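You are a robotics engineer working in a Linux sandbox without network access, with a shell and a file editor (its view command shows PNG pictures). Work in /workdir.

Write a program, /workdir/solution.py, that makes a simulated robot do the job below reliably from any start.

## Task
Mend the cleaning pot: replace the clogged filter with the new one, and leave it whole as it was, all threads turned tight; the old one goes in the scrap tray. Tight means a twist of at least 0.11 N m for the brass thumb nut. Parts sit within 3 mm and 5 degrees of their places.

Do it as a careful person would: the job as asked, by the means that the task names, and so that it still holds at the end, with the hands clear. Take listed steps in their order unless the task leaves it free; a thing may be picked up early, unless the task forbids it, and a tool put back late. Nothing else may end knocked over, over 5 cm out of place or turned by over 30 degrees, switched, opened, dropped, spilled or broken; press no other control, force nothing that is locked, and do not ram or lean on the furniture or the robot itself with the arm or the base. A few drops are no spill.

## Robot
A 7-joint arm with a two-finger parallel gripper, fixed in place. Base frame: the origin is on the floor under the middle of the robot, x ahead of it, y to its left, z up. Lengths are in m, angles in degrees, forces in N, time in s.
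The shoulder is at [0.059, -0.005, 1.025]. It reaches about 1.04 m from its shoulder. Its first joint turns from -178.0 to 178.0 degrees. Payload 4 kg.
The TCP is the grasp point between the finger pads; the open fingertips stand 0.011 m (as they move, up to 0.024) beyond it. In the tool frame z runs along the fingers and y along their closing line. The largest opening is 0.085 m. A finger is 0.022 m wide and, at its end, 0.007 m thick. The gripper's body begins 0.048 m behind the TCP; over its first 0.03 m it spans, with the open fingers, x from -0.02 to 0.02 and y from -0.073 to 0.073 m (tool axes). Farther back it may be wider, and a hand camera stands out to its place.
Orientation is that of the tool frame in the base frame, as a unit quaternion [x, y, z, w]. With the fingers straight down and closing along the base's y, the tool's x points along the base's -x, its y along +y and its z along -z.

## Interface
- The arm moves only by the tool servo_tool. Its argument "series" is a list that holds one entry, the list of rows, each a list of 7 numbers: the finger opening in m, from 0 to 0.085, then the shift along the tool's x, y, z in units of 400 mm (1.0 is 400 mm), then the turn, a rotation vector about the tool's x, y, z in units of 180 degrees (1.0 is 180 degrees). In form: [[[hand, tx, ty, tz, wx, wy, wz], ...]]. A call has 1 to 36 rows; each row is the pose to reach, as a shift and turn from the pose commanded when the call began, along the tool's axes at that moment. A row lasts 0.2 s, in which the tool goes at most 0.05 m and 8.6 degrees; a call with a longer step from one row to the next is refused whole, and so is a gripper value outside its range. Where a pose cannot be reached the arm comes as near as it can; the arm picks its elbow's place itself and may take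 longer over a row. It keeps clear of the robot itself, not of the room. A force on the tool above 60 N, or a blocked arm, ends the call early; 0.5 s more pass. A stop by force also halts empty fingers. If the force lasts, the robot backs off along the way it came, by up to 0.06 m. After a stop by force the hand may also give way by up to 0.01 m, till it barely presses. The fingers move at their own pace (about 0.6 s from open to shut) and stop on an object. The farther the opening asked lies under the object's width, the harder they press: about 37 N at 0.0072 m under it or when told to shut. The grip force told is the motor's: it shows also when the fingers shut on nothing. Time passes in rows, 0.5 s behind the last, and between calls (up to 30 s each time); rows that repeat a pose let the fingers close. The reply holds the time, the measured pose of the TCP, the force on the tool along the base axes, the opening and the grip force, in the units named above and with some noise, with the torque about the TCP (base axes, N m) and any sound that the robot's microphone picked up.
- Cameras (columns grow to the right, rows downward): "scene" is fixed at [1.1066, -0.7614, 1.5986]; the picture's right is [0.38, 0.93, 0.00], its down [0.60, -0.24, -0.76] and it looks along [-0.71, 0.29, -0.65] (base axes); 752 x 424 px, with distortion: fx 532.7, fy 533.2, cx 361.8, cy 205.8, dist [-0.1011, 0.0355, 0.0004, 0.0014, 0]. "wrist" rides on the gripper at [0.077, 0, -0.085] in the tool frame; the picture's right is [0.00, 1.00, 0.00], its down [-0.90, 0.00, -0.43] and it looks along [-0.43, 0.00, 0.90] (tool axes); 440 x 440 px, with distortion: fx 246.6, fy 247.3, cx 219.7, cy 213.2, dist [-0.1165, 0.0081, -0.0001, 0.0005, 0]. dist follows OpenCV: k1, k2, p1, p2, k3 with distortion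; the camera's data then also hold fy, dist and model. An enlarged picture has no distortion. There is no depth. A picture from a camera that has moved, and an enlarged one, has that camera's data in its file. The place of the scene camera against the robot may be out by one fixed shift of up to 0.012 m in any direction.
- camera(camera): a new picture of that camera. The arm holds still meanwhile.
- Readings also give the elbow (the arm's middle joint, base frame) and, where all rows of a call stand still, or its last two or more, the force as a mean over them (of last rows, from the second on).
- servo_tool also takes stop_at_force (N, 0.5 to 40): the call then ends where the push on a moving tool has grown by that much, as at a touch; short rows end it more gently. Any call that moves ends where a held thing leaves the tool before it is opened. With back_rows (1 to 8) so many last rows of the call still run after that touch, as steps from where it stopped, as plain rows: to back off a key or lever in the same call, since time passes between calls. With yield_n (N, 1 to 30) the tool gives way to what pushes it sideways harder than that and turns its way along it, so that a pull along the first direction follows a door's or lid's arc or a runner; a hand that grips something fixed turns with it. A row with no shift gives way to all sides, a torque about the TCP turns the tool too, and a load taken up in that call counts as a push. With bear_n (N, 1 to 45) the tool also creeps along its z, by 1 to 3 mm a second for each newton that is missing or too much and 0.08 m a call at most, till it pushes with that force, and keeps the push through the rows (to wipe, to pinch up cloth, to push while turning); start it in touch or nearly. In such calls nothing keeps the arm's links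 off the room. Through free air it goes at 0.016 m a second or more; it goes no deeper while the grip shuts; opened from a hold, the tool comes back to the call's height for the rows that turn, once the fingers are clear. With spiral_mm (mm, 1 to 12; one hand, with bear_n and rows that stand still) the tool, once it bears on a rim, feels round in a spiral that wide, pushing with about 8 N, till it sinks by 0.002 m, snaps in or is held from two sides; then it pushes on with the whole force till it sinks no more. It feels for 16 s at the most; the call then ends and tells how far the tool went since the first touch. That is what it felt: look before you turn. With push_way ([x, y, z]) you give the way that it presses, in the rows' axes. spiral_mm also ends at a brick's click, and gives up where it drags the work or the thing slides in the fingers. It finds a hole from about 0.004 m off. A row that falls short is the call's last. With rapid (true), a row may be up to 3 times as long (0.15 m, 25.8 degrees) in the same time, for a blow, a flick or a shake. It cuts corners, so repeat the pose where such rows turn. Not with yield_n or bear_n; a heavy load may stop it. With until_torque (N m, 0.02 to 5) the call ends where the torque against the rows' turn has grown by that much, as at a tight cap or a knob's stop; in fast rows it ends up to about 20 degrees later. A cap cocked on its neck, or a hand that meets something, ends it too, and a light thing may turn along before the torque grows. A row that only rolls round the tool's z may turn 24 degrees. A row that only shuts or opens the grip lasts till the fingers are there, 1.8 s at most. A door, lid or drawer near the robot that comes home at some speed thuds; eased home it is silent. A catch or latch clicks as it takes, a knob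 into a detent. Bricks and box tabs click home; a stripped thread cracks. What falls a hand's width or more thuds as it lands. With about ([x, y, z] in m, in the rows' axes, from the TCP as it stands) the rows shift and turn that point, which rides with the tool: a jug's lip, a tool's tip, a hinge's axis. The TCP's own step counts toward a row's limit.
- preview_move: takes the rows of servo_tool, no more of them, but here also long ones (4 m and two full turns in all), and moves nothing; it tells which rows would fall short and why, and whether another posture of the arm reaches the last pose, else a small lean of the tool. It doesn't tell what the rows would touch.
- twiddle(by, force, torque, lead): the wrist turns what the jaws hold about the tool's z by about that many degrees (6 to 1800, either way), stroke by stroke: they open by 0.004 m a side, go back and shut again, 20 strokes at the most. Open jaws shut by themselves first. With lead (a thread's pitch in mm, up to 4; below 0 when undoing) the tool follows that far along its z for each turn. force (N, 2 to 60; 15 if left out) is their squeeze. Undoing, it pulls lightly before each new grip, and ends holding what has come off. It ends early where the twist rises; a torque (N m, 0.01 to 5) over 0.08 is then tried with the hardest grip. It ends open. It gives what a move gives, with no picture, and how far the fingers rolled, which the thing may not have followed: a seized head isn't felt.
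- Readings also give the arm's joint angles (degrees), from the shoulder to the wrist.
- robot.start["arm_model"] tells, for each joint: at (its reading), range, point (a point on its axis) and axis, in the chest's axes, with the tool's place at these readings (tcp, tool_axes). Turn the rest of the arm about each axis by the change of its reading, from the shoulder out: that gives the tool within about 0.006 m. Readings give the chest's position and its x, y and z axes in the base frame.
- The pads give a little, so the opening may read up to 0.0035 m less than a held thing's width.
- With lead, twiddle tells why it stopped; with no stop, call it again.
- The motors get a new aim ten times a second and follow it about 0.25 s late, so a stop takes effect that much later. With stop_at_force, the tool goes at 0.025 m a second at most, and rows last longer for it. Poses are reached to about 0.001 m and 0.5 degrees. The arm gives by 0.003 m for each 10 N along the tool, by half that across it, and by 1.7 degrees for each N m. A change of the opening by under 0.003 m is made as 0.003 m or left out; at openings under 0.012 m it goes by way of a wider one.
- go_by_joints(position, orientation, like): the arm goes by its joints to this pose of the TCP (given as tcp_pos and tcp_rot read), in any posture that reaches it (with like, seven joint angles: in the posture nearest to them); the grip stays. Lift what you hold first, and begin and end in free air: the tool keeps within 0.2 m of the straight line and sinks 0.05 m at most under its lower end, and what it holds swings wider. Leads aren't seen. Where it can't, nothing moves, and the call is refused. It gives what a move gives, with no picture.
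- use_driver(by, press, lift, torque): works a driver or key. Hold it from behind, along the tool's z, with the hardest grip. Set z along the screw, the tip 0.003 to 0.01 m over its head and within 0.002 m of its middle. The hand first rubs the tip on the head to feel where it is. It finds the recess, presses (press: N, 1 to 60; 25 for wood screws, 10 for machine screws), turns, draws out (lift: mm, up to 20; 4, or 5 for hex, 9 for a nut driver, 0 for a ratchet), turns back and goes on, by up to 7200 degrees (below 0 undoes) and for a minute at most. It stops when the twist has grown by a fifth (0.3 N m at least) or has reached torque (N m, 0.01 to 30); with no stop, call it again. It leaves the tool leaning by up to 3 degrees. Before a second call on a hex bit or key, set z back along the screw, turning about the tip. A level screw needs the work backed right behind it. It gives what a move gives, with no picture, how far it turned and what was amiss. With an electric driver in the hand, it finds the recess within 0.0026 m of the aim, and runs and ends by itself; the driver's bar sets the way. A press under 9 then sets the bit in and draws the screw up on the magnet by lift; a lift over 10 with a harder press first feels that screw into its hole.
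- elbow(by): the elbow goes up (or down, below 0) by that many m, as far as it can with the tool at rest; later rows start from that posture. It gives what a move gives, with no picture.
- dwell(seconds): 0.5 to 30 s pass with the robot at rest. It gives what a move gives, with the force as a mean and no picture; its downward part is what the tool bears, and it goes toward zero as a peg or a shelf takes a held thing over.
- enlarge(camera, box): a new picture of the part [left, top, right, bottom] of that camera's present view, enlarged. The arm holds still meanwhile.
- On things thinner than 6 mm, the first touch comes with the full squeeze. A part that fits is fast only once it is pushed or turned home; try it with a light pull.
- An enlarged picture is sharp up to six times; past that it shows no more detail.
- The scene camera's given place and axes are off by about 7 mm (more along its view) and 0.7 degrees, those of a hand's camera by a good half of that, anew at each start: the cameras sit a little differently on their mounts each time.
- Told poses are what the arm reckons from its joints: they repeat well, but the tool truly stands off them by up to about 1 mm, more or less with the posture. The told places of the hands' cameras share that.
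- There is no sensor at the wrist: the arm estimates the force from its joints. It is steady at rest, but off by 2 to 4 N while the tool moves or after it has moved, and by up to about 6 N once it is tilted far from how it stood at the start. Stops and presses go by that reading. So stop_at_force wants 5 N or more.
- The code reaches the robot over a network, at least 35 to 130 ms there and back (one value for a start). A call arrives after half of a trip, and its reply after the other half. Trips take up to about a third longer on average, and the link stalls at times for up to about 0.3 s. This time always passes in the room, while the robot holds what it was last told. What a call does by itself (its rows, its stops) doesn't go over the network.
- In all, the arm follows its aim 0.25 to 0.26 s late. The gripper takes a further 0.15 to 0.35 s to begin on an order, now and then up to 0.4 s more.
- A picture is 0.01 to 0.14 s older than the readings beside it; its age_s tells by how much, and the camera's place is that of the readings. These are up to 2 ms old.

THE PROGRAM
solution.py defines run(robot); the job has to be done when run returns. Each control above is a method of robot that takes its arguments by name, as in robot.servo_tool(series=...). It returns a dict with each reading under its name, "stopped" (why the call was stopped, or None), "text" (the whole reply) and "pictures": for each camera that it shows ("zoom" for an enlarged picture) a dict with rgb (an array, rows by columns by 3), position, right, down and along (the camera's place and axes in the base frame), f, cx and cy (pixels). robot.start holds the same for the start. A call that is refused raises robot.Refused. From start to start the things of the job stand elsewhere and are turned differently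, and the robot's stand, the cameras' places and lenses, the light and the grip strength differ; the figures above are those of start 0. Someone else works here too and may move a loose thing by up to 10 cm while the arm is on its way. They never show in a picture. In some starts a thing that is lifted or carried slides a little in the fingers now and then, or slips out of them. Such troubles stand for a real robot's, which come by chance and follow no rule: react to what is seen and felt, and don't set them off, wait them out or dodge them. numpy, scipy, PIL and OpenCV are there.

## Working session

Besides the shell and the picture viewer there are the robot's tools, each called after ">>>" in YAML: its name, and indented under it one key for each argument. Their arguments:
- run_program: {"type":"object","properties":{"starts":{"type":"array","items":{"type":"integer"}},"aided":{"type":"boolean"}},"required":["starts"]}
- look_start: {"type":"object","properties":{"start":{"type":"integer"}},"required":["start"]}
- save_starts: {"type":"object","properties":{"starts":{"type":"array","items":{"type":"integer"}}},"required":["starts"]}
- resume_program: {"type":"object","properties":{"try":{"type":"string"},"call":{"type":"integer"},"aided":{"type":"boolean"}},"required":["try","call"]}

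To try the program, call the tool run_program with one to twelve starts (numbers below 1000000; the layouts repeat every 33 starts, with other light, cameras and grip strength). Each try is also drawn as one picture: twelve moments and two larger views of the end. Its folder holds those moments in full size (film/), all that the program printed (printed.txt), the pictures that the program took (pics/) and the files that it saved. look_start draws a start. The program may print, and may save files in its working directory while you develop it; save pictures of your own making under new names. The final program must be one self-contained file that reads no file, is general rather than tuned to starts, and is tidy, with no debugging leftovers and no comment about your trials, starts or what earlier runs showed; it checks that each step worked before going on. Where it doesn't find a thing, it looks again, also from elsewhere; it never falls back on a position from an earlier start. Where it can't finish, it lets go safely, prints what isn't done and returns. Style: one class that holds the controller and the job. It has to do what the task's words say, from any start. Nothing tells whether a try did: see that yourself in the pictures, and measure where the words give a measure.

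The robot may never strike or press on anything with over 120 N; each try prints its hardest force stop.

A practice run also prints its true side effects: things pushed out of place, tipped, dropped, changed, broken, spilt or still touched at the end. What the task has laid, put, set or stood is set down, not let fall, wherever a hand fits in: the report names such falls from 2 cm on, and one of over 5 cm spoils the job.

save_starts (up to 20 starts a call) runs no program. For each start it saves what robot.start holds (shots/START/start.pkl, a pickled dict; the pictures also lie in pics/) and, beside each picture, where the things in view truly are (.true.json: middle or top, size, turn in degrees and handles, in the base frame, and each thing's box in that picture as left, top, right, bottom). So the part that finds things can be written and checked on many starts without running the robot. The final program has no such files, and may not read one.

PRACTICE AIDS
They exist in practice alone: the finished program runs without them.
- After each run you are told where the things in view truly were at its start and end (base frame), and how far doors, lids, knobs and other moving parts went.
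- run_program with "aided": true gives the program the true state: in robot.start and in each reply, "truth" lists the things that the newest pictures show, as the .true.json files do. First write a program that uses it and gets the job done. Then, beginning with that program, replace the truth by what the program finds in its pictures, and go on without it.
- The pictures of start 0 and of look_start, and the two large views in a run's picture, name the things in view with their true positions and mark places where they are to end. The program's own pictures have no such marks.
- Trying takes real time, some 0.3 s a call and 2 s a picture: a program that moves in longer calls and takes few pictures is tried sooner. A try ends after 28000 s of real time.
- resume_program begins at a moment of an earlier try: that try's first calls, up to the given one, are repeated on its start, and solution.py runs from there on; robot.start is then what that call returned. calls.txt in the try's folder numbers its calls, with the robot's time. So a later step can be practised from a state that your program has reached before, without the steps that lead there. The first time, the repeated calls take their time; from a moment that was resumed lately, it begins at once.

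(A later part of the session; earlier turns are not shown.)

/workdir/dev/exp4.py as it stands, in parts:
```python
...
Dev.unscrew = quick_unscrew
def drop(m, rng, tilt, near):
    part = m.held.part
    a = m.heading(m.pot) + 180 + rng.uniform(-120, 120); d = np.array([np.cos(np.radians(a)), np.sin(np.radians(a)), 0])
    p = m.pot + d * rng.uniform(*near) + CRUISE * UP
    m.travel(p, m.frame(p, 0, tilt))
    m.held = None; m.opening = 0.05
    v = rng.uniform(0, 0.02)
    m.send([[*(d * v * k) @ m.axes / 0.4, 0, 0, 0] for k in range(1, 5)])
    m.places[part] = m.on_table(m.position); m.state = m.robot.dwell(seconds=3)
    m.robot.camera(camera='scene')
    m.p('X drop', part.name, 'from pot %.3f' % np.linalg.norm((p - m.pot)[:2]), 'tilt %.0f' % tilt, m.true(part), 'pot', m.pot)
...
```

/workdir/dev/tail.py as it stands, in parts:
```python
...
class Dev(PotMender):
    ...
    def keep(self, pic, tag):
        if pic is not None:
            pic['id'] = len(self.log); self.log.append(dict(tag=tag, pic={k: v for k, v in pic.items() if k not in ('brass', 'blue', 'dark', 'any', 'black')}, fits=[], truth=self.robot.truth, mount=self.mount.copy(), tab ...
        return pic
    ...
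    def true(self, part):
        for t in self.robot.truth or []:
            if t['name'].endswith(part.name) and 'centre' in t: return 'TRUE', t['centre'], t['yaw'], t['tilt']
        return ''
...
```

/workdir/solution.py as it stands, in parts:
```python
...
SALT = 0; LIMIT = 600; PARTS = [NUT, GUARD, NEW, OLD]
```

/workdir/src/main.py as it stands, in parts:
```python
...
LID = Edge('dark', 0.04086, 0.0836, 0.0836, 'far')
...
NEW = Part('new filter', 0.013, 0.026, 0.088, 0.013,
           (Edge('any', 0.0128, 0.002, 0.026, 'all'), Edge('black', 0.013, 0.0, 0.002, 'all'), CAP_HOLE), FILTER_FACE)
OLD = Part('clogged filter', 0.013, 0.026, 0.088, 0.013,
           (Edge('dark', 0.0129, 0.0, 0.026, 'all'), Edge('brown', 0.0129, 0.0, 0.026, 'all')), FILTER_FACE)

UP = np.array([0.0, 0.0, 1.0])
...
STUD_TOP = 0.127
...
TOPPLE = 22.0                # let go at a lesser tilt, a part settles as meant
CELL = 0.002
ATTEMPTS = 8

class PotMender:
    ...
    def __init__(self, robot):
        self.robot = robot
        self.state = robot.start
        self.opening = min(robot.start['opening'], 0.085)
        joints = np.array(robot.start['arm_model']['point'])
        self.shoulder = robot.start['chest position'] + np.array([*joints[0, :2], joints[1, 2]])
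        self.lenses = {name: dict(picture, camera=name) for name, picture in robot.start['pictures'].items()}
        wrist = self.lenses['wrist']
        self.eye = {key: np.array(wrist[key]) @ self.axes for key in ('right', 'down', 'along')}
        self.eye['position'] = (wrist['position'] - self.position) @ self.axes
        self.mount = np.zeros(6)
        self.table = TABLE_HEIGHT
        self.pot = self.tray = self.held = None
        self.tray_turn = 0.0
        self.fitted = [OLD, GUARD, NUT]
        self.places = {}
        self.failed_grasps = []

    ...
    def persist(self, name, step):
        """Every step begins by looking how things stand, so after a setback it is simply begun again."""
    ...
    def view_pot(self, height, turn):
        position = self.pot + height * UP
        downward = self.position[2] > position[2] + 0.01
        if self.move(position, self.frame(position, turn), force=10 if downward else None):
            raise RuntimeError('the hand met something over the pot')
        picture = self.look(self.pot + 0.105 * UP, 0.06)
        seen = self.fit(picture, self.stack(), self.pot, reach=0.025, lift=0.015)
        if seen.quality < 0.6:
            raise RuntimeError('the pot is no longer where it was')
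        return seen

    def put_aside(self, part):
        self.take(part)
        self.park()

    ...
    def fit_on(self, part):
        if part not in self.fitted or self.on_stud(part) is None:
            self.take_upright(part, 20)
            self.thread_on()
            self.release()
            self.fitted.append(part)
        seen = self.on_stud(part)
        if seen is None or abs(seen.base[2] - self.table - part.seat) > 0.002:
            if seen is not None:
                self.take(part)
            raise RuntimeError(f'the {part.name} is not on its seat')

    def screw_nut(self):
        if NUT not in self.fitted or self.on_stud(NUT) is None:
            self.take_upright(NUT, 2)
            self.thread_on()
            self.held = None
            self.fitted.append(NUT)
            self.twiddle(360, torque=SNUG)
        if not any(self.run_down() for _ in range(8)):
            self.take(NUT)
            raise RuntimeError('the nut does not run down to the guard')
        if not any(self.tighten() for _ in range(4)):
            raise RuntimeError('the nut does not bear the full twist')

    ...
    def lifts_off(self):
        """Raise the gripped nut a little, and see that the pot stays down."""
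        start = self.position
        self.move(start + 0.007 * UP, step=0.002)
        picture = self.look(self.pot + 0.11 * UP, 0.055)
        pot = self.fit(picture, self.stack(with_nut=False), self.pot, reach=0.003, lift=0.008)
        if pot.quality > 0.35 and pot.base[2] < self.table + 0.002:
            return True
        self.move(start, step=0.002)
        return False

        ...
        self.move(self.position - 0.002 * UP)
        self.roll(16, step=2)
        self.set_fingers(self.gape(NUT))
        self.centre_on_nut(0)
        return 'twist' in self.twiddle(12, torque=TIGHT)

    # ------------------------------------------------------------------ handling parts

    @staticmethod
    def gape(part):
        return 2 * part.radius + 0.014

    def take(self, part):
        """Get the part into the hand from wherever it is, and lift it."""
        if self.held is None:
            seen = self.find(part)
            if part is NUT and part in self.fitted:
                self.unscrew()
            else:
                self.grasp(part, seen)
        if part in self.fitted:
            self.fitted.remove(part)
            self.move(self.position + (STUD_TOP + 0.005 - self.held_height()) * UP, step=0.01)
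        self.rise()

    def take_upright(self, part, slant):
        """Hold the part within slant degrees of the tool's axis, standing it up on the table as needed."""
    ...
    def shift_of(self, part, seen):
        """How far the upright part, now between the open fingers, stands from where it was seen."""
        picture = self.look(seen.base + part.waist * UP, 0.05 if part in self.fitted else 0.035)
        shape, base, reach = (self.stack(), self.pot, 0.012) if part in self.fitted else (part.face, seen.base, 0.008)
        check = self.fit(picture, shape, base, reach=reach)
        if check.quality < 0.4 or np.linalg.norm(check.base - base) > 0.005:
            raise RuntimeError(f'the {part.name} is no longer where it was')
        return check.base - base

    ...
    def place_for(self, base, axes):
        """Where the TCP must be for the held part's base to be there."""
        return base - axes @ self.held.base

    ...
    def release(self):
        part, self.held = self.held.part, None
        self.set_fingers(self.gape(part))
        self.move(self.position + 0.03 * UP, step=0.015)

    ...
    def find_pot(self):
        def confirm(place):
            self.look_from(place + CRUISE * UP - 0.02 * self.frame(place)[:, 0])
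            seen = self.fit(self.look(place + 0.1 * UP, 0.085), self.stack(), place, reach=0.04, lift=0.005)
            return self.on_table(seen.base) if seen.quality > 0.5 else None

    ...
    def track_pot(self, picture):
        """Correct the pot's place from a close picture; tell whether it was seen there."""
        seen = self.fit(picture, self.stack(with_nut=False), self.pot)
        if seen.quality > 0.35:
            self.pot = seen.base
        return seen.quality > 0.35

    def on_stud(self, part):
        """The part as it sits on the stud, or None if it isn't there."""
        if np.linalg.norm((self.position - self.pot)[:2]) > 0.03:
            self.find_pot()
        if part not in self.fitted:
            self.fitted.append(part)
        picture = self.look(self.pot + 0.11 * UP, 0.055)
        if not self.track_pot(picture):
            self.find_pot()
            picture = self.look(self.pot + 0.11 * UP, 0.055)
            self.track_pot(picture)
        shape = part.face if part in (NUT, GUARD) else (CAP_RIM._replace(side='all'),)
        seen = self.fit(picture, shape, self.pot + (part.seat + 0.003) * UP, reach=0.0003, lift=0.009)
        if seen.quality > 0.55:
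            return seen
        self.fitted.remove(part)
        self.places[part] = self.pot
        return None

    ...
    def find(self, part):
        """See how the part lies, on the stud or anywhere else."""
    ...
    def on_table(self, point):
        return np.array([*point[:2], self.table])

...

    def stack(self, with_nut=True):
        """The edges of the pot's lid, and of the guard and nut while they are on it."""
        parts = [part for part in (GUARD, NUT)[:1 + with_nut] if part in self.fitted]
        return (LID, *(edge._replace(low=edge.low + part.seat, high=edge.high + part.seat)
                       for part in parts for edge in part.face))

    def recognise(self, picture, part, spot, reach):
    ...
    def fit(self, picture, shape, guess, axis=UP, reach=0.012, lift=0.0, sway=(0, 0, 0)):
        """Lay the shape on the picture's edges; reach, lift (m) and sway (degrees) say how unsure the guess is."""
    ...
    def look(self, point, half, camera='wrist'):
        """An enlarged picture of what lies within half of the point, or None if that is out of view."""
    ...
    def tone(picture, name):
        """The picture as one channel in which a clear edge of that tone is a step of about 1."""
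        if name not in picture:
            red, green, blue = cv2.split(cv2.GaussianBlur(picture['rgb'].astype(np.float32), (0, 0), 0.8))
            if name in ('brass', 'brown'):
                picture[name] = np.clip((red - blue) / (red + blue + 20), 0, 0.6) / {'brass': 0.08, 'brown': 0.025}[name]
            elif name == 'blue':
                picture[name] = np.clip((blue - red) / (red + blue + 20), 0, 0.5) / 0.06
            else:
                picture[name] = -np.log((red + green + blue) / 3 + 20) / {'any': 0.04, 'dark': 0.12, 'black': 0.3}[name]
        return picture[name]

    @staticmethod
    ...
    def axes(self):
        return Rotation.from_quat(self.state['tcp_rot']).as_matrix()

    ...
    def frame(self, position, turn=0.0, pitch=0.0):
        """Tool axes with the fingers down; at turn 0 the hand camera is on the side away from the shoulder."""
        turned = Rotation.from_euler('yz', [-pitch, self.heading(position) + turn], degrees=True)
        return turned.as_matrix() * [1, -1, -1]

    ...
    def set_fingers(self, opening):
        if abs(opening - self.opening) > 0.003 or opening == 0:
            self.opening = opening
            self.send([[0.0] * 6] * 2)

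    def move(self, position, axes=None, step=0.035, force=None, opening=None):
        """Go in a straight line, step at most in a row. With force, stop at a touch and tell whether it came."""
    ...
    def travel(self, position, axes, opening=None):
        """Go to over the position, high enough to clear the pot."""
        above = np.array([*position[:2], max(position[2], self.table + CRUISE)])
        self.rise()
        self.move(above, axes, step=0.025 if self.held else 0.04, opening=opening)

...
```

```bash
cd /workdir && sed -i "s/Edge('brown', 0.0129, 0.0, 0.026, 'all')), FILTER_FACE)/Edge('brown', 0.0129, 0.002, 0.026, 'all'),\n            Edge('any', 0.0129, 0.0, 0.026, 'all')), FILTER_FACE)/" src/main.py && cd dev && timeout 560 python ev.py "d['name']=='clogged filter' and (d['pic']['camera']=='wrist' and d['reach']>0.03 or present(d))" all | cut -c1-100 | grep -v "ok  " | awk '{print $1,$6,$7,$8,$9,$10,$11}' | paste - - -
```

```text
85      	8 wrist ok q0.93 e152 err0.5 tilt0/0	16 wrist ok q0.91 e146 err1.0 tilt0/0
29 wrist ok q0.93 e152 err0.6 tilt0/0	37 wrist ok q0.90 e141 err0.7 tilt0/0	61 wrist ok q0.89 e138 err2.3 tilt0/0
69 wrist ok q0.92 e150 err1.0 tilt0/0	85 wrist ok q0.93 e153 err0.8 tilt0/0	98 wrist ok q0.91 e147 err0.9 tilt0/0
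508 scene ok q0.94 e147 err15.7 tilt90/0	511 wrist ok q0.97 e163 err1.5 tilt0/0	512 wrist ok q0.86 e118 err1.4 tilt90/90
513 wrist WRONG q0.84 e123 err1.6 tilt0/180	514 wrist ok q0.68 e72 err1.6 tilt180/180	515 wrist ok q0.87 e121 err1.8 tilt90/90
516 wrist ok q0.85 e127 err1.2 tilt90/90	517 wrist ok q0.77 e102 err1.1 tilt90/90	518 wrist ok q0.83 e107 err1.2 tilt90/90
519 wrist ok q0.85 e115 err1.7 tilt90/90	939 wrist MISS 90   	940 scene MISS 90   
943 wrist ok q0.87 e121 err1.6 tilt90/90	944 wrist ok q0.89 e138 err1.7 tilt90/90	946 scene ok q0.61 e46 err21.6 tilt90/90
949 wrist ok q0.84 e111 err1.6 tilt90/90	950 wrist ok q1.00 e118 err2.1 tilt0/0	951 wrist ok q0.89 e125 err1.8 tilt90/90
952 wrist FALSE q0.53 e23 warm 0	953 wrist ok q0.81 e115 err1.4 tilt90/90	955 scene ok q0.73 e88 err21.2 tilt90/90
958 wrist ok q0.84 e123 err1.1 tilt90/90	960 scene ok q0.67 e63 err16.9 tilt90/90	963 wrist ok q0.87 e126 err1.0 tilt90/90
964 wrist ok q0.91 e130 err1.5 tilt90/90	965 wrist ok q0.85 e113 err1.7 tilt90/90	966 wrist ok q0.87 e120 err1.4 tilt90/90
1039 wrist ok q0.96 e162 err1.6 tilt0/0	1041 scene ok q0.72 e80 err18.3 tilt90/90	1044 wrist ok q0.87 e133 err0.9 tilt90/90
1046 scene ok q0.84 e116 err13.6 tilt90/90	1049 wrist ok q0.77 e90 err0.9 tilt90/90	1051 scene ok q0.79 e107 err10.1 tilt90/90
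1054 wrist ok q0.88 e124 err0.6 tilt90/90	1058 scene ok q0.65 e56 err12.6 tilt90/90	1059 wrist ok q0.88 e130 err0.8 tilt90/90
1060 wrist ok q0.71 e75 err0.9 tilt90/90	1062 scene ok q0.80 e111 err11.2 tilt0/0	1065 wrist ok q0.96 e161 err0.4 tilt0/0
1067 scene ok q0.82 e118 err11.7 tilt0/0	1070 wrist ok q0.96 e161 err0.5 tilt0/0	1071 wrist ok q0.82 e118 err1.0 tilt90/90
1073 scene ok q0.62 e54 err14.8 tilt90/90	1076 wrist ok q0.69 e68 err1.3 tilt90/90	1338 scene ok q0.90 e129 err17.2 tilt90/90
1341 wrist ok q0.76 e98 err2.1 tilt90/90	1342 wrist ok q0.56 e32 err2.5 tilt90/90	1343 wrist ok q0.77 e90 err2.2 tilt90/90
1344 wrist ok q0.85 e114 err2.7 tilt90/90	1346 scene WRONG q0.90 e136 err23.5 tilt90/90	1349 wrist ok q0.76 e98 err2.4 tilt90/90
1350 wrist ok q0.72 e84 err2.0 tilt90/90	1386 wrist ok q0.75 e96 err2.7 tilt90/90	1423 wrist ok q0.58 e40 err2.6 tilt90/90
1461 wrist ok q0.57 e37 err2.6 tilt90/90		
```

```bash
cd /workdir && cp src/main.py /tmp/m.py && python - <<'E'
s=open('src/main.py').read()
def rep(a,b,n=1):
    global s
    assert s.count(a)==n,(a,s.count(a))
    s=s.replace(a,b)
rep("self.fitted = [OLD, GUARD, NUT]","self.fitted = {OLD, GUARD, NUT}")
rep("""            self.release()
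            self.fitted.append(part)
""","""            self.release()
            self.fitted.add(part)
""")
rep("self.fitted.append(NUT)","self.fitted.add(NUT)")
rep("self.fit(picture, self.stack(), self.pot, reach=0.025, lift=0.015)","self.fit(picture, self.stack(self.fitted), self.pot, reach=0.025, lift=0.015)")
rep("self.fit(picture, self.stack(with_nut=False), self.pot, reach=0.003, lift=0.008)","self.fit(picture, self.stack([GUARD]), self.pot, reach=0.003, lift=0.008)")
rep("""        picture = self.look(seen.base + part.waist * UP, 0.05 if part in self.fitted else 0.035)
        shape, base, reach = (self.stack(), self.pot, 0.012) if part in self.fitted else (part.face, seen.base, 0.008)
        check = self.fit(picture, shape, base, reach=reach)
""","""        if part in self.fitted:
            shape, base, reach, half = self.stack(self.fitted), self.pot, 0.012, 0.05
        else:
            shape, base, reach, half = part.face, seen.base, 0.008, 0.035
        check = self.fit(self.look(seen.base + part.waist * UP, half), shape, base, reach=reach)
""")
rep("""            seen = self.fit(self.look(place + 0.1 * UP, 0.085), self.stack(), place, reach=0.04, lift=0.005)
""","""            picture = self.look(place + 0.1 * UP, 0.085)
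            seen = self.fit(picture, self.stack(self.fitted), place, reach=0.04, lift=0.005)
""")
rep("""        \"\"\"Correct the pot's place from a close picture; tell whether it was seen there.\"\"\"
        seen = self.fit(picture, self.stack(with_nut=False), self.pot)
""","""        \"\"\"Correct the pot's place from a close picture, guard on or off; tell whether it was seen there.\"\"\"
        fits = [self.fit(picture, self.stack(parts), self.pot) for parts in ([], [GUARD])]
        seen = max(fits, key=lambda fit: fit.evidence)
""")
rep("""        if part not in self.fitted:
            self.fitted.append(part)
        picture = self.look(self.pot + 0.11 * UP, 0.055)
        if not self.track_pot(picture):""","""        picture = self.look(self.pot + 0.11 * UP, 0.055)
        if not self.track_pot(picture):""")
rep("""        if seen.quality > 0.55:
            return seen
        self.fitted.remove(part)
""","""        if seen.quality > 0.55:
            self.fitted.add(part)
            return seen
        self.fitted.discard(part)
""")
rep("""    def stack(self, with_nut=True):
        \"\"\"The edges of the pot's lid, and of the guard and nut while they are on it.\"\"\"
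        parts = [part for part in (GUARD, NUT)[:1 + with_nut] if part in self.fitted]
        return (LID, *(edge._replace(low=edge.low + part.seat, high=edge.high + part.seat)
                       for part in parts for edge in part.face))
""","""    @staticmethod
    def stack(parts):
        \"\"\"The edges of the pot's lid, and of the guard and nut if they are among the parts on it.\"\"\"
        return (LID, *(edge._replace(low=edge.low + part.seat, high=edge.high + part.seat)
                       for part in (GUARD, NUT) if part in parts for edge in part.face))
""")
rep("""            if name in ('brass', 'brown'):
                picture[name] = np.clip((red - blue) / (red + blue + 20), 0, 0.6) / {'brass': 0.08, 'brown': 0.025}[name]
            elif name == 'blue':
                picture[name] = np.clip((blue - red) / (red + blue + 20), 0, 0.5) / 0.06
            else:
                picture[name] = -np.log((red + green + blue) / 3 + 20) / {'any': 0.04, 'dark': 0.12, 'black': 0.3}[name]
""","""            if name in ('brass', 'brown'):
                values = np.clip((red - blue) / (red + blue + 20), 0, 0.6)
            elif name == 'blue':
                values = np.clip((blue - red) / (red + blue + 20), 0, 0.5)
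            else:
                values = -np.log((red + green + blue) / 3 + 20)
            picture[name] = values / CLEAR_STEP[name]
""")
rep("""CELL = 0.002
""","""CLEAR_STEP = {'brass': 0.08, 'brown': 0.025, 'blue': 0.06, 'any': 0.04, 'dark': 0.12, 'black': 0.3}
CELL = 0.002
""")
open('src/main.py','w').write(s)
E
sed -i "s/if k not in ('brass', 'blue', 'dark', 'any', 'black')/if k not in CLEAR_STEP/" dev/tail.py; grep -n "fitted.append\|stack()" src/main.py dev/tail.py dev/exp4.py; grep -h -B1 "slipped out" runs/0{14,15,16,17,18,20,21,22,25}*/log.txt | grep -v "^--" | grep -v Setback | cut -c1-200; grep -h "left the tool\|has left" runs/*/log.txt | cut -c1-200 | head -40
```

```text
dev/tail.py:11:    def caller(self, k=2): return '<'.join(f.name for f in traceback.extract_stack()[-1 - k:-5 - k:-1] if f.name not in ('<lambda>', 'persist', 'mend', '<listcomp>'))
 267.0   held thumb nut [ 0.02 -0.15 26.5 ] [-0.    0.01 -1.  ] 0.0263
 321.8   held new filter [-10.62   0.26  29.58] [ 0.77 -0.   -0.64] 0.0263
 157.4   fit 38 check_hold<set_down<park<take_upright d [-2.39  0.89  7.66] q 0.49
 296.0   held thumb nut [-0.19 -0.01 26.5 ] [ 0.01  0.   -1.  ] 0.0259 j567 [71.1, 96.9, 150.4]
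 472.0   held thumb nut [ 1.1  -0.03 26.  ] [-0. -0. -1.] 0.0265 j567 [34.6, 49.0, -26.5]
 559.4   held new filter [-11.18  -0.27  28.07] [ 0.77  0.   -0.64] 0.0262 j567 [41.3, 59.9, 37.5]
 409.2   held guard [-13.69   0.38  28.22] [ 0.82 -0.   -0.57] 0.0356 j567 [13.3, 57.7, -83.0]
 599.0   held guard [10.66  0.45  6.64] [-0.64  0.    0.76] 0.0364 j567 [5.5, 15.3, 64.9]
== carry t 53.4 p [0.3003, -0.4415, 0.9356] yaw 116.8 lean [0.41 0.02] F [0.8, 1.0, 0.1] T [-0.15, 0.1, 0.0] o 0.0 29.2 q4,7 85.4 10.1 heard: thud | stopped in row 4: the held thing left the tool; the
== carry t 42.7 p [0.0506, -0.4794, 0.9353] yaw 88.9 lean [ 0.08 -0.08] F [0.6, 0.6, -1.3] T [0.0, 0.09, -0.05] o 0.0 34.3 q4,7 89.3 -2.6 heard: thud | stopped in row 11: the held thing left the tool;
```

```bash
cd /workdir && python - <<'E'
s=open('dev/exp4.py').read()
q=s[:s.index('def drop')]
open('dev/exp6.py','w').write(q+'''
def drop(m, rng):
    part = m.held.part; axes = m.frame(m.pot)
    k = rng.integers(3)
    off = [0.0, 0.035, rng.uniform(0.004, 0.03)][k]; h = [rng.uniform(0.004, 0.03), 0.018, rng.uniform(0.01, 0.03)][k]
    p = m.place_for(m.pot - axes[:, 0] * off + (STUD_TOP + h) * UP, axes)
    m.travel(p, axes); m.move(p, axes)
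    m.held = None; m.set_fingers(0.05)
    m.places[part] = m.on_table(m.position); m.state = m.robot.dwell(seconds=3)
    m.robot.camera(camera='scene')
    m.p('X drop', part.name, 'off %.3f h %.3f' % (off, h), m.true(part), 'pot', m.pot * 1000)
def job(m):
    seed = round(abs(m.robot.start["pictures"]["scene"]["position"][0]) * 1e4) + SALT; rng = np.random.default_rng(seed)
    part = PARTS[seed % len(PARTS)]
    for name, step in [('pot', m.study_pot), ('tray', m.find_tray), ('new', lambda: m.find(NEW))]: m.persist(name, step)
    m.persist('nut', lambda: m.take(NUT))
    if part is not NUT: m.persist('nut', lambda: m.put_aside(NUT))
    if part in (NEW, OLD): m.persist('guard', lambda: m.put_aside(GUARD))
    if part is NEW: m.persist('old', m.scrap_filter)
    while m.state['clock'] < LIMIT:
        if not m.persist('take', lambda: m.take_upright(part, 20)): break
        t = m.state['clock']
        drop(m, rng)
        ok = m.persist('recover', (lambda: m.take_upright(NUT, 2)) if part is NUT else (lambda: m.take(OLD)) if part is OLD else (lambda: m.fit_on(part)))
        m.robot.camera(camera='wrist')
        m.p('X result', ok, '%.0fs' % (m.state['clock'] - t), m.true(part))
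        if not ok: break
''')
E
(cat src/main.py dev/tail.py dev/exp6.py; echo "SALT = 0; LIMIT = 700; PARTS = [NUT, GUARD, NEW, OLD]") > solution.py
```

```text
(no output)
```

>>> run_program:
  starts: [3,6,10,15,16,22,0,7,32,9]
  aided: true

```text
start 3: the program ran to its end; ended at 679 s after 550 calls; force stops 0; side effects: none; picture: runs/026_start3/film.png
truly, at the start (base frame, m): cleaning pot middle [0.156, -0.368, 0.803], turned 131.0 degrees; new filter middle [0.311, -0.539, 0.753], turned -97.0 degrees; blue filter guard middle [0.153, -0.366, 0.843], turned 131.0 degrees; brass thumb nut middle [0.153, -0.366, 0.866], turned 131.0 degrees; scrap tray top [0.021, -0.528, 0.744], turned -174.0 degrees; scrap tray middle [0.021, -0.528, 0.749], turned -174.0 degrees
truly, at the end (base frame, m): cleaning pot middle [0.15, -0.36, 0.803], turned -62.0 degrees; new filter middle [0.311, -0.539, 0.753], turned -97.0 degrees; blue filter guard middle [0.152, -0.363, 0.843], turned -119.0 degrees; scrap tray top [0.021, -0.533, 0.744], turned -175.0 degrees; scrap tray middle [0.021, -0.533, 0.749], turned -175.0 degrees
Setback (recover): the thumb nut slipped out of the fingers
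Setback (recover): the thumb nut is nowhere to be seen
Setback (recover): the thumb nut is nowhere to be seen
Setback (recover): the thumb nut is nowhere to be seen
Setback (recover): the thumb nut is nowhere to be seen
Setback (recover): the thumb nut is nowhere to be seen
Setback (recover): the thumb nut is nowhere to be seen
Setback (recover): the thumb nut is nowhere to be seen
Setback (recover): the thumb nut is nowhere to be seen

start 6: the program ran to its end; ended at 858 s after 631 calls; force stops 0; side effects: filter nut on the floor; picture: runs/026_start6/film.png
truly, at the start (base frame, m): cleaning pot middle [0.282, -0.546, 0.803], turned 180.0 degrees; new filter middle [0.429, -0.655, 0.753], turned -95.0 degrees; blue filter guard middle [0.279, -0.546, 0.843], turned 180.0 degrees; brass thumb nut middle [0.279, -0.546, 0.866], turned 180.0 degrees; scrap tray top [0.12, -0.596, 0.744], turned -174.0 degrees
truly, at the end (base frame, m): cleaning pot middle [0.274, -0.552, 0.803], turned -123.0 degrees; new filter middle [0.429, -0.655, 0.753], turned -95.0 degrees; blue filter guard middle [0.272, -0.555, 0.843], turned -130.0 degrees; scrap tray top [0.12, -0.596, 0.744], turned -174.0 degrees; scrap tray middle [0.12, -0.596, 0.749], turned -174.0 degrees
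Setback (recover): the nut is not on the stud
Setback (recover): the thumb nut is no longer where it was
Setback (recover): the nut is not on the stud
Setback (recover): the thumb nut is nowhere to be seen
Setback (recover): the thumb nut is nowhere to be seen
Setback (recover): the thumb nut is nowhere to be seen
Setback (recover): the thumb nut is nowhere to be seen
Setback (recover): the thumb nut is nowhere to be seen
Setback (recover): the thumb nut is nowhere to be seen
Setback (recover): the thumb nut is nowhere to be seen

start 10: the program ran to its end; ended at 199 s after 118 calls; force stops 0; side effects: none; picture: runs/026_start10/film.png
truly, at the start (base frame, m): cleaning pot middle [0.332, -0.445, 0.803], turned -177.0 degrees; new filter middle [0.354, -0.588, 0.753], turned -95.0 degrees; blue filter guard middle [0.329, -0.445, 0.843], turned -177.0 degrees; brass thumb nut middle [0.329, -0.445, 0.866], turned -177.0 degrees; clogged filter middle [0.329, -0.445, 0.841], turned -177.0 degrees; scrap tray top [0.063, -0.543, 0.744], turned -160.0 degrees
truly, at the end (base frame, m): cleaning pot middle [0.331, -0.443, 0.803], turned -174.0 degrees; new filter middle [0.354, -0.588, 0.753], turned -95.0 degrees; blue filter guard middle [0.328, -0.443, 0.843], turned -174.0 degrees; brass thumb nut middle [0.28, -0.352, 0.748], turned -164.0 degrees; clogged filter middle [0.328, -0.442, 0.841], turned -174.0 degrees; scrap tray top [0.063, -0.543, 0.744], turned -160.0 degrees; scrap tray middle [0.063, -0.543, 0.749], turned -160.0 degrees
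Traceback (most recent call last):

start 15: the program ran to its end; ended at 921 s after 715 calls; force stops 0; side effects: filter guard on the floor; picture: runs/026_start15/film.png
truly, at the start (base frame, m): cleaning pot middle [0.395, -0.494, 0.803], turned -109.0 degrees; new filter middle [0.385, -0.636, 0.753], turned -87.0 degrees; blue filter guard middle [0.394, -0.498, 0.843], turned -109.0 degrees; brass thumb nut middle [0.394, -0.498, 0.866], turned -109.0 degrees; clogged filter middle [0.394, -0.498, 0.841], turned -109.0 degrees; scrap tray top [0.085, -0.597, 0.744], turned -179.0 degrees
truly, at the end (base frame, m): cleaning pot middle [0.392, -0.496, 0.803], turned -104.0 degrees; new filter middle [0.385, -0.636, 0.753], turned -87.0 degrees; brass thumb nut middle [0.265, -0.622, 0.748], turned -56.0 degrees; clogged filter middle [0.391, -0.5, 0.841], turned -106.0 degrees; scrap tray top [0.085, -0.597, 0.744], turned -179.0 degrees; scrap tray middle [0.085, -0.597, 0.749], turned -179.0 degrees
Setback (recover): the guard is no longer where it was
Setback (recover): the guard is not on its seat
Setback (recover): the guard is nowhere to be seen
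Setback (recover): the guard is nowhere to be seen
Setback (recover): the guard is nowhere to be seen
Setback (recover): the guard is nowhere to be seen
Setback (recover): the guard is nowhere to be seen
Setback (recover): the guard is nowhere to be seen
Setback (recover): the guard is nowhere to be seen
Setback (recover): the guard is nowhere to be seen

start 16: the program ran to its end; ended at 538 s after 421 calls; force stops 0; side effects: none; picture: runs/026_start16/film.png
truly, at the start (base frame, m): cleaning pot middle [0.2, -0.495, 0.803], turned 172.0 degrees; new filter middle [0.378, -0.57, 0.753], turned -76.0 degrees; blue filter guard middle [0.197, -0.494, 0.843], turned 172.0 degrees; brass thumb nut middle [0.197, -0.494, 0.866], turned 172.0 degrees; scrap tray top [0.069, -0.582, 0.744], turned 175.0 degrees; scrap tray middle [0.069, -0.582, 0.749], turned 175.0 degrees
truly, at the end (base frame, m): cleaning pot middle [0.2, -0.497, 0.803], turned -177.0 degrees; new filter middle [0.378, -0.57, 0.753], turned -76.0 degrees; blue filter guard middle [0.191, -0.488, 0.86], turned -176.0 degrees; brass thumb nut middle [0.363, -0.441, 0.748], turned 19.0 degrees; clogged filter middle [0.197, -0.497, 0.841], turned -177.0 degrees; scrap tray top [0.069, -0.582, 0.744], turned 175.0 degrees; scrap tray middle [0.069, -0.582, 0.749], turned 175.0 degrees
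Setback (recover): the guard is nowhere to be seen
Setback (recover): the guard is nowhere to be seen
Setback (recover): the guard is nowhere to be seen
Setback (recover): the guard is nowhere to be seen
Setback (recover): the guard is nowhere to be seen
Setback (recover): the guard is nowhere to be seen
Setback (recover): the guard is nowhere to be seen
Setback (recover): the guard is nowhere to be seen

start 22: the program ran to its end; ended at 522 s after 407 calls; force stops 0; side effects: none; picture: runs/026_start22/film.png
truly, at the start (base frame, m): cleaning pot middle [0.295, -0.63, 0.803], turned -145.0 degrees; new filter middle [0.441, -0.637, 0.753], turned -98.0 degrees; blue filter guard middle [0.292, -0.632, 0.843], turned -145.0 degrees; brass thumb nut middle [0.292, -0.632, 0.866], turned -145.0 degrees; scrap tray top [0.114, -0.591, 0.744], turned -176.0 degrees
truly, at the end (base frame, m): cleaning pot middle [0.295, -0.63, 0.803], turned -144.0 degrees; new filter middle [0.441, -0.637, 0.753], turned -98.0 degrees; blue filter guard middle [0.284, -0.634, 0.86], turned -145.0 degrees; brass thumb nut middle [0.251, -0.461, 0.748], turned -83.0 degrees; clogged filter middle [0.292, -0.631, 0.841], turned -144.0 degrees; scrap tray top [0.114, -0.591, 0.744], turned -176.0 degrees; scrap tray middle [0.114, -0.591, 0.749], turned -176.0 degrees
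Setback (recover): the guard is nowhere to be seen
Setback (recover): the guard is nowhere to be seen
Setback (recover): the guard is nowhere to be seen
Setback (recover): the guard is nowhere to be seen
Setback (recover): the guard is nowhere to be seen
Setback (recover): the guard is nowhere to be seen
Setback (recover): the guard is nowhere to be seen
Setback (recover): the guard is nowhere to be seen

start 0: the program ran to its end; ended at 785 s after 585 calls; force stops 0; side effects: none; picture: runs/026_start0/film.png
truly, at the start (base frame, m): cleaning pot middle [0.335, -0.637, 0.803], turned -129.0 degrees; new filter middle [0.464, -0.644, 0.753], turned -75.0 degrees; blue filter guard middle [0.333, -0.64, 0.843], turned -129.0 degrees; brass thumb nut middle [0.333, -0.64, 0.866], turned -129.0 degrees; scrap tray top [0.171, -0.611, 0.744], turned 172.0 degrees
truly, at the end (base frame, m): cleaning pot middle [0.335, -0.637, 0.803], turned -129.0 degrees; new filter middle [0.333, -0.639, 0.841], turned -141.0 degrees; blue filter guard middle [0.461, -0.518, 0.755], turned -129.0 degrees; brass thumb nut middle [0.375, -0.469, 0.748], turned -65.0 degrees; clogged filter middle [0.165, -0.605, 0.757], turned -143.0 degrees; scrap tray top [0.171, -0.611, 0.744], turned 172.0 degrees; scrap tray middle [0.171, -0.611, 0.749], turned 172.0 degrees

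start 7: the program ran to its end; ended at 704 s after 542 calls; force stops 0; side effects: none; picture: runs/026_start7/film.png
truly, at the start (base frame, m): cleaning pot middle [0.174, -0.594, 0.803], turned -159.0 degrees; new filter middle [0.317, -0.643, 0.753], turned -70.0 degrees; blue filter guard middle [0.17, -0.596, 0.843], turned -159.0 degrees; brass thumb nut middle [0.17, -0.596, 0.866], turned -159.0 degrees; clogged filter middle [0.17, -0.596, 0.841], turned -159.0 degrees; scrap tray top [0.01, -0.62, 0.744], turned 161.0 degrees
truly, at the end (base frame, m): cleaning pot middle [0.174, -0.594, 0.803], turned -158.0 degrees; new filter middle [0.17, -0.595, 0.841], turned -7.0 degrees; blue filter guard middle [0.278, -0.458, 0.755], turned -143.0 degrees; brass thumb nut middle [0.128, -0.427, 0.748], turned -96.0 degrees; clogged filter middle [0.014, -0.618, 0.757], turned -172.0 degrees; scrap tray top [0.01, -0.62, 0.744], turned 161.0 degrees; scrap tray middle [0.01, -0.62, 0.749], turned 161.0 degrees
Setback (recover): the fingers did not close on the new filter

start 32: the program ran to its end; ended at 777 s after 615 calls; force stops 0; side effects: none; picture: runs/026_start32/film.png
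truly, at the start (base frame, m): cleaning pot middle [0.301, -0.59, 0.803], turned -163.0 degrees; new filter middle [0.328, -0.698, 0.753], turned -98.0 degrees; blue filter guard middle [0.298, -0.591, 0.843], turned -163.0 degrees; brass thumb nut middle [0.298, -0.591, 0.866], turned -163.0 degrees; scrap tray top [0.025, -0.644, 0.744], turned -172.0 degrees
truly, at the end (base frame, m): cleaning pot middle [0.301, -0.59, 0.803], turned -152.0 degrees; new filter middle [0.299, -0.591, 0.841], turned 149.0 degrees; blue filter guard middle [0.371, -0.43, 0.755], turned -139.0 degrees; brass thumb nut middle [0.223, -0.434, 0.748], turned -115.0 degrees; clogged filter middle [0.029, -0.648, 0.757], turned -162.0 degrees; scrap tray top [0.025, -0.644, 0.744], turned -172.0 degrees; scrap tray middle [0.025, -0.644, 0.749], turned -172.0 degrees

start 9: the program ran to its end; ended at 1926 s after 1346 calls; force stops 0; side effects: none; picture: runs/026_start9/film.png
truly, at the start (base frame, m): cleaning pot middle [0.329, -0.62, 0.803], turned 120.0 degrees; new filter middle [0.454, -0.554, 0.753], turned -98.0 degrees; blue filter guard middle [0.327, -0.617, 0.843], turned 120.0 degrees; brass thumb nut middle [0.327, -0.617, 0.866], turned 120.0 degrees; clogged filter middle [0.327, -0.617, 0.841], turned 120.0 degrees; scrap tray top [0.162, -0.504, 0.744], turned 162.0 degrees; scrap tray middle [0.162, -0.504, 0.749], turned 162.0 degrees
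truly, at the end (base frame, m): cleaning pot middle [0.329, -0.619, 0.803], turned 120.0 degrees; new filter middle [0.454, -0.554, 0.753], turned -98.0 degrees; blue filter guard middle [0.321, -0.44, 0.755], turned 134.0 degrees; brass thumb nut middle [0.158, -0.661, 0.748], turned 173.0 degrees; clogged filter middle [0.414, -0.462, 0.753], turned 128.0 degrees; scrap tray top [0.162, -0.504, 0.744], turned 162.0 degrees; scrap tray middle [0.162, -0.504, 0.749], turned 162.0 degrees
Setback (take): the clogged filter will not stand upright
Setback (take): the clogged filter will not stand upright
Setback (take): the clogged filter will not stand upright
Setback (take): the clogged filter will not stand upright
Setback (take): the clogged filter will not stand upright
Setback (take): the clogged filter will not stand upright
Setback (take): the clogged filter will not stand upright
Setback (take): the clogged filter will not stand upright
```

```bash
cd /workdir; for d in runs/026_*; do echo == $d; grep -E " X |Setback|Traceback|Error" $d/log.txt | cut -c1-200 | uniq -c; done
```

```text
== runs/026_start0
      1  321.4 X drop new filter off 0.000 h 0.008 ('TRUE', [0.333, -0.639, 0.841], -79.0, 0) pot [ 331.26 -638.08  739.2 ]
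      1  353.1 X result True 39s ('TRUE', [0.333, -0.639, 0.841], -79.0, 0)
      1  371.5 X drop new filter off 0.035 h 0.018 ('TRUE', [0.317, -0.607, 0.837], -56.0, 0) pot [ 331.16 -637.96  739.2 ]
      1  506.6 X result True 142s ('TRUE', [0.333, -0.64, 0.841], -40.0, 0)
      1  526.2 X drop new filter off 0.035 h 0.018 ('TRUE', [0.319, -0.606, 0.837], -34.0, 0) pot [ 330.9  -637.91  739.2 ]
      1  654.7 X result True 135s ('TRUE', [0.333, -0.639, 0.841], -65.0, 0)
      1  674.2 X drop new filter off 0.025 h 0.021 ('TRUE', [0.265, -0.514, 0.753], 16.0, 90) pot [ 330.81 -637.99  739.2 ]
      1  785.0 X result True 118s ('TRUE', [0.333, -0.639, 0.841], -141.0, 0)
== runs/026_start10
      1 Traceback (most recent call last):
      1     raise RuntimeError(f'the {part.name} slipped out of the fingers')
      1 RuntimeError: the thumb nut slipped out of the fingers
== runs/026_start15
      1  235.8 X drop guard off 0.022 h 0.013 ('TRUE', [0.307, -0.355, 0.755], 167.0, 180) pot [ 390.14 -500.08  739.5 ]
      1  376.7 X result True 148s ('TRUE', [0.391, -0.499, 0.843], 169.0, 0)
      1  396.1 X drop guard off 0.035 h 0.018 ('TRUE', [0.307, -0.333, 0.755], -164.0, 0) pot [ 390.01 -499.89  739.5 ]
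      1  441.5 X result True 52s ('TRUE', [0.392, -0.5, 0.843], -166.0, 0)
      1  460.4 X drop guard off 0.000 h 0.011 ('TRUE', [0.391, -0.499, 0.855], -163.0, 7) pot [ 390.31 -500.32  739.5 ]
      1 Setback (recover): the guard is no longer where it was
      1 Setback (recover): the guard is not on its seat
      1  501.7 X result True 48s ('TRUE', [0.391, -0.499, 0.843], -161.0, 0)
      1  520.3 X drop guard off 0.016 h 0.014 ('TRUE', [0.863, 0.139, 0.018], -76.0, 90) pot [ 390.1  -499.76  739.5 ]
      8 Setback (recover): the guard is nowhere to be seen
      1  918.9 X result False 405s 
== runs/026_start16
      1  252.4 X drop guard off 0.005 h 0.011 ('TRUE', [0.191, -0.488, 0.86], -176.0, 38) pot [ 196.07 -497.87  740.1 ]
      8 Setback (recover): the guard is nowhere to be seen
      1  535.1 X result False 289s ('TRUE', [0.191, -0.488, 0.86], -176.0, 38)
== runs/026_start22
      1  237.2 X drop guard off 0.000 h 0.029 ('TRUE', [0.284, -0.634, 0.86], -145.0, 30) pot [ 291.4  -630.88  739.5 ]
      8 Setback (recover): the guard is nowhere to be seen
      1  519.9 X result False 289s ('TRUE', [0.284, -0.634, 0.86], -145.0, 30)
== runs/026_start3
      1  195.7 X drop thumb nut off 0.016 h 0.013 ('TRUE', [0.018, -0.476, 0.753], 86.0, 90) pot [ 152.64 -362.46  739.8 ]
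      1  280.4 X result True 95s ('TRUE', [0.323, -0.404, 0.918], -132.0, 1)
      1  288.4 X drop thumb nut off 0.000 h 0.027 ('TRUE', [0.369, -0.403, 0.748], -60.0, 180) pot [ 152.01 -362.44  739.8 ]
      1 Setback (recover): the thumb nut slipped out of the fingers
      1  392.8 X result True 112s ('TRUE', [0.323, -0.402, 0.917], 140.0, 0)
      1  400.7 X drop thumb nut off 0.035 h 0.018 ('TRUE', [0.132, -0.089, 0.059], 30.0, 90) pot [ 152.41 -362.18  739.8 ]
      8 Setback (recover): the thumb nut is nowhere to be seen
      1  677.7 X result False 285s 
== runs/026_start32
      1  306.2 X drop new filter off 0.035 h 0.018 ('TRUE', [0.285, -0.561, 0.837], -108.0, 0) pot [ 297.69 -591.99  740.5 ]
      1  438.5 X result True 140s ('TRUE', [0.298, -0.591, 0.841], -138.0, 0)
      1  456.2 X drop new filter off 0.000 h 0.022 ('TRUE', [0.299, -0.592, 0.841], -139.0, 0) pot [ 297.63 -592.07  740.5 ]
      1  486.4 X result True 37s ('TRUE', [0.299, -0.591, 0.841], -140.0, 0)
      1  504.2 X drop new filter off 0.035 h 0.018 ('TRUE', [0.286, -0.559, 0.837], -140.0, 0) pot [ 297.68 -591.74  740.5 ]
      1  633.0 X result True 135s ('TRUE', [0.298, -0.591, 0.841], -174.0, 0)
      1  653.8 X drop new filter off 0.035 h 0.018 ('TRUE', [0.285, -0.559, 0.837], 180.0, 0) pot [ 297.5  -592.07  740.5 ]
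      1  776.4 X result True 129s ('TRUE', [0.299, -0.591, 0.841], 149.0, 0)
== runs/026_start6
      1  203.7 X drop thumb nut off 0.000 h 0.023 ('TRUE', [0.275, -0.55, 0.872], -114.0, 0) pot [ 275.54 -550.6   740.3 ]
      1 Setback (recover): the nut is not on the stud
      1 Setback (recover): the thumb nut is no longer where it was
      1  398.8 X result True 207s ('TRUE', [0.377, -0.348, 0.917], -97.0, 1)
      1  407.4 X drop thumb nut off 0.000 h 0.020 ('TRUE', [0.274, -0.552, 0.872], -110.0, 0) pot [ 274.58 -553.17  740.3 ]
      1 Setback (recover): the nut is not on the stud
      7 Setback (recover): the thumb nut is nowhere to be seen
      1  856.4 X result False 458s 
== runs/026_start7
      1  299.8 X drop new filter off 0.004 h 0.029 ('TRUE', [0.14, -0.476, 0.753], 12.0, 90) pot [ 171.5  -595.74  740.1 ]
      1 Setback (recover): the fingers did not close on the new filter
      1  450.9 X result True 159s ('TRUE', [0.17, -0.596, 0.841], 28.0, 0)
      1  470.6 X drop new filter off 0.000 h 0.008 ('TRUE', [0.171, -0.595, 0.841], 34.0, 0) pot [ 171.55 -595.46  740.1 ]
      1  497.2 X result True 33s ('TRUE', [0.171, -0.596, 0.841], 32.0, 0)
      1  514.6 X drop new filter off 0.000 h 0.008 ('TRUE', [0.171, -0.595, 0.841], 16.0, 0) pot [ 171.57 -595.41  740.1 ]
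      1  546.9 X result True 39s ('TRUE', [0.17, -0.596, 0.841], 17.0, 0)
      1  566.7 X drop new filter off 0.035 h 0.018 ('TRUE', [0.165, -0.561, 0.837], 25.0, 0) pot [ 171.45 -595.7   740.1 ]
      1  704.2 X result True 144s ('TRUE', [0.17, -0.595, 0.841], -7.0, 0)
== runs/026_start9
      1  271.2 X drop clogged filter off 0.000 h 0.012 ('TRUE', [0.328, -0.616, 0.841], 82.0, 0) pot [ 327.27 -616.01  739.9 ]
      1  284.5 X result True 20s ('TRUE', [0.329, -0.615, 0.915], 81.0, 0)
      1  291.7 X drop clogged filter off 0.035 h 0.018 ('TRUE', [0.314, -0.584, 0.837], 70.0, 0) pot [ 327.48 -615.99  739.9 ]
      1  455.2 X result True 171s ('TRUE', [0.314, -0.584, 0.916], 71.0, 0)
      1  495.6 X drop clogged filter off 0.006 h 0.027 ('TRUE', [0.327, -0.593, 0.84], 6.0, 107) pot [ 327.53 -616.19  739.9 ]
      1  642.2 X result True 154s ('TRUE', [0.326, -0.592, 0.912], 5.0, 107)
      8 Setback (take): the clogged filter will not stand upright
```

```bash
cd /workdir && grep -B4 -A3 "slipped out" runs/0{14,15,16,17,18,20,21,22,25,26}*/log.txt | grep -E "held|slipped|stop|recognise|^--" | cut -c6-235
```

```text
018_start3/log.txt- 267.0   held thumb nut [ 0.02 -0.15 26.5 ] [-0.    0.01 -1.  ] 0.0263
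018_start3/log.txt:Setback (take the thumb nut off): the thumb nut slipped out of the fingers
018_start3/log.txt- 279.2   recognise 26 thumb nut [ 324.8 -408.1  740. ] None ('TRUE', [0.563, -0.373, 0.748], -13.0, 0)
018_start3/log.txt- 282.9   recognise 29 thumb nut [ 562.8 -376.1  740. ] (array([ 563.44, -375.21,  740.  ]), array([0., 0., 1.]), 'q 0.99') ('TRUE', [0.563, -0.373, 0.748], -13.0, 0)
018_start3/log.txt- 287.1   recognise 30 thumb nut [ 563.44 -375.21  740.  ] (array([ 563.7 , -373.07,  740.  ]), array([0., 0., 1.]), 'q 1.00') ('TRUE', [0.563, -0.373, 0.748], -13.0, 0)

020_start23/log.txt- 321.8   held new filter [-10.62   0.26  29.58] [ 0.77 -0.   -0.64] 0.0263
020_start23/log.txt:Setback (recover): the new filter slipped out of the fingers
020_start23/log.txt- 337.0   recognise 57 new filter [ 267.3 -406.2  740. ] None ('TRUE', [0.286, -0.462, 0.753], 130.0, 180)
020_start23/log.txt- 337.0   recognise 59 new filter [ 259.3 -458.2  740. ] None ('TRUE', [0.286, -0.462, 0.753], 130.0, 180)
020_start23/log.txt- 337.0   recognise 60 new filter [ -12.7 -316.2  740. ] None ('TRUE', [0.286, -0.462, 0.753], 130.0, 180)

020_start6/log.txt- 149.9   held new filter [-11.62   0.05  28.21] [ 0.76  0.   -0.65] 0.0264
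020_start6/log.txt:Setback (recover): the new filter slipped out of the fingers
020_start6/log.txt- 169.5   recognise 39 new filter [ 441.9 -494.   740.1] (array([ 408.03, -471.33,  752.3 ]), array([ 0.78,  0.62, -0.03]), 'q 0.96') ('TRUE', [0.418, -0.463, 0.753], 128.0, 90)

022_start35/log.txt- 296.0   held thumb nut [-0.19 -0.01 26.5 ] [ 0.01  0.   -1.  ] 0.0259 j567 [71.1, 96.9, 150.4]
022_start35/log.txt:Setback (take the thumb nut off): the thumb nut slipped out of the fingers
022_start35/log.txt- 309.1   recognise 30 thumb nut [ 294.4 -490.3  740.1] None 
022_start35/log.txt- 309.1   recognise 32 thumb nut [ 230.4 -650.3  740.1] (array([ 238.43, -651.63,  752.7 ]), array([-1.  ,  0.07,  0.  ]), 'q 0.92') 
022_start35/log.txt- 314.7   recognise 33 thumb nut [ 230.45 -651.05  740.1 ] (array([ 243.22, -659.82,  752.7 ]), array([-1.  ,  0.07,  0.  ]), 'q 0.58') 

022_start37/log.txt- 472.0   held thumb nut [ 1.1  -0.03 26.  ] [-0. -0. -1.] 0.0265 j567 [34.6, 49.0, -26.5]
022_start37/log.txt:Setback (screw the thumb nut tight): the thumb nut slipped out of the fingers
022_start37/log.txt- 479.2   recognise 52 thumb nut [ 236.2 -492.5  741.4] None 
022_start37/log.txt- 479.2   recognise 54 thumb nut [ 176.2 -546.5  741.4] (array([ 168.34, -550.69,  754.  ]), array([0.92, 0.4 , 0.  ]), 'q 0.89') 
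022_start37/log.txt- 484.0   recognise 55 thumb nut [ 175.66 -547.47  741.4 ] (array([ 162.72, -518.09,  754.  ]), array([-0.94, -0.33,  0.  ]), 'q 0.67') 

025_start26/log.txt- 545.6   recognise 75 new filter [ 264.96 -428.18  739.7 ] (array([ 253.67, -438.72,  752.7 ]), array([0.9 , 0.43, 0.  ]), 'q 0.87') ('TRUE', [0.265, -0.432, 0.753], 115.0, 90)
025_start26/log.txt- 559.4   held new filter [-11.18  -0.27  28.07] [ 0.77  0.   -0.64] 0.0262 j567 [41.3, 59.9, 37.5]
025_start26/log.txt:Setback (recover): the new filter slipped out of the fingers
025_start26/log.txt- 570.4   recognise 77 new filter [ 304.  -423.3  739.7] None ('TRUE', [0.345, -0.488, 0.753], 80.0, 90)
025_start26/log.txt- 570.4   recognise 79 new filter [ 356.  -499.3  739.7] (array([ 358.2 , -501.39,  752.7 ]), array([-0.99,  0.16,  0.  ]), 'q 0.77') ('TRUE', [0.345, -0.488, 0.753], 80.0, 90)
025_start26/log.txt- 570.4   recognise 80 new filter [ 120.  -457.3  739.7] None ('TRUE', [0.345, -0.488, 0.753], 80.0, 90)

025_start4/log.txt- 397.7   recognise 49 guard [ 317.62 -493.46  740.  ] (array([ 329.94, -486.66,  758.  ]), array([-0.88, -0.47,  0.  ]), 'q 0.70') ('TRUE', [0.317, -0.494, 0.758], 117.0, 90)
025_start4/log.txt- 409.2   held guard [-13.69   0.38  28.22] [ 0.82 -0.   -0.57] 0.0356 j567 [13.3, 57.7, -83.0]
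025_start4/log.txt:Setback (recover): the guard slipped out of the fingers
025_start4/log.txt- 418.9   recognise 50 guard [ 306.3 -500.2  740. ] (array([ 310.68, -497.08,  770.  ]), array([ 0.,  0., -1.]), 'q 0.87') ('TRUE', [0.311, -0.497, 0.755], 68.0, 180)

025_start4/log.txt- 584.6   recognise 69 guard [ 217.14 -619.46  740.  ] (array([ 214.18, -619.55,  770.  ]), array([ 0.,  0., -1.]), 'q 0.89') ('TRUE', [0.214, -0.62, 0.755], 27.0, 180)
025_start4/log.txt- 599.0   held guard [10.66  0.45  6.64] [-0.64  0.    0.76] 0.0364 j567 [5.5, 15.3, 64.9]
025_start4/log.txt:Setback (recover): the guard slipped out of the fingers
025_start4/log.txt- 618.6   recognise 72 guard [ 148.1 -490.   740. ] None ('TRUE', [0.089, -0.502, 0.755], -18.0, 0)
025_start4/log.txt- 618.6   recognise 74 guard [  96.1 -502.   740. ] (array([  91.14, -500.98,  740.  ]), array([0., 0., 1.]), 'q 0.93') ('TRUE', [0.089, -0.502, 0.755], -18.0, 0)
025_start4/log.txt- 624.7   recognise 75 guard [  91.14 -500.98  740.  ] (array([  89.07, -502.68,  740.  ]), array([0., 0., 1.]), 'q 0.85') ('TRUE', [0.089, -0.502, 0.755], -18.0, 0)

026_start10/log.txt:    raise RuntimeError(f'the {part.name} slipped out of the fingers')
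026_start10/log.txt:RuntimeError: the thumb nut slipped out of the fingers

026_start3/log.txt- 372.0   held thumb nut [-0.12  0.05 27.1 ] [ 0.  0. -1.] 0.0263 j567 [-23.6, 39.6, 20.4]
026_start3/log.txt:Setback (recover): the thumb nut slipped out of the fingers
026_start3/log.txt- 379.7   recognise 45 thumb nut [ 323.6 -402.4  739.8] (array([ 322.79, -402.3 ,  739.8 ]), array([0., 0., 1.]), 'q 1.00') ('TRUE', [0.323, -0.402, 0.748], 141.0, 0)
```

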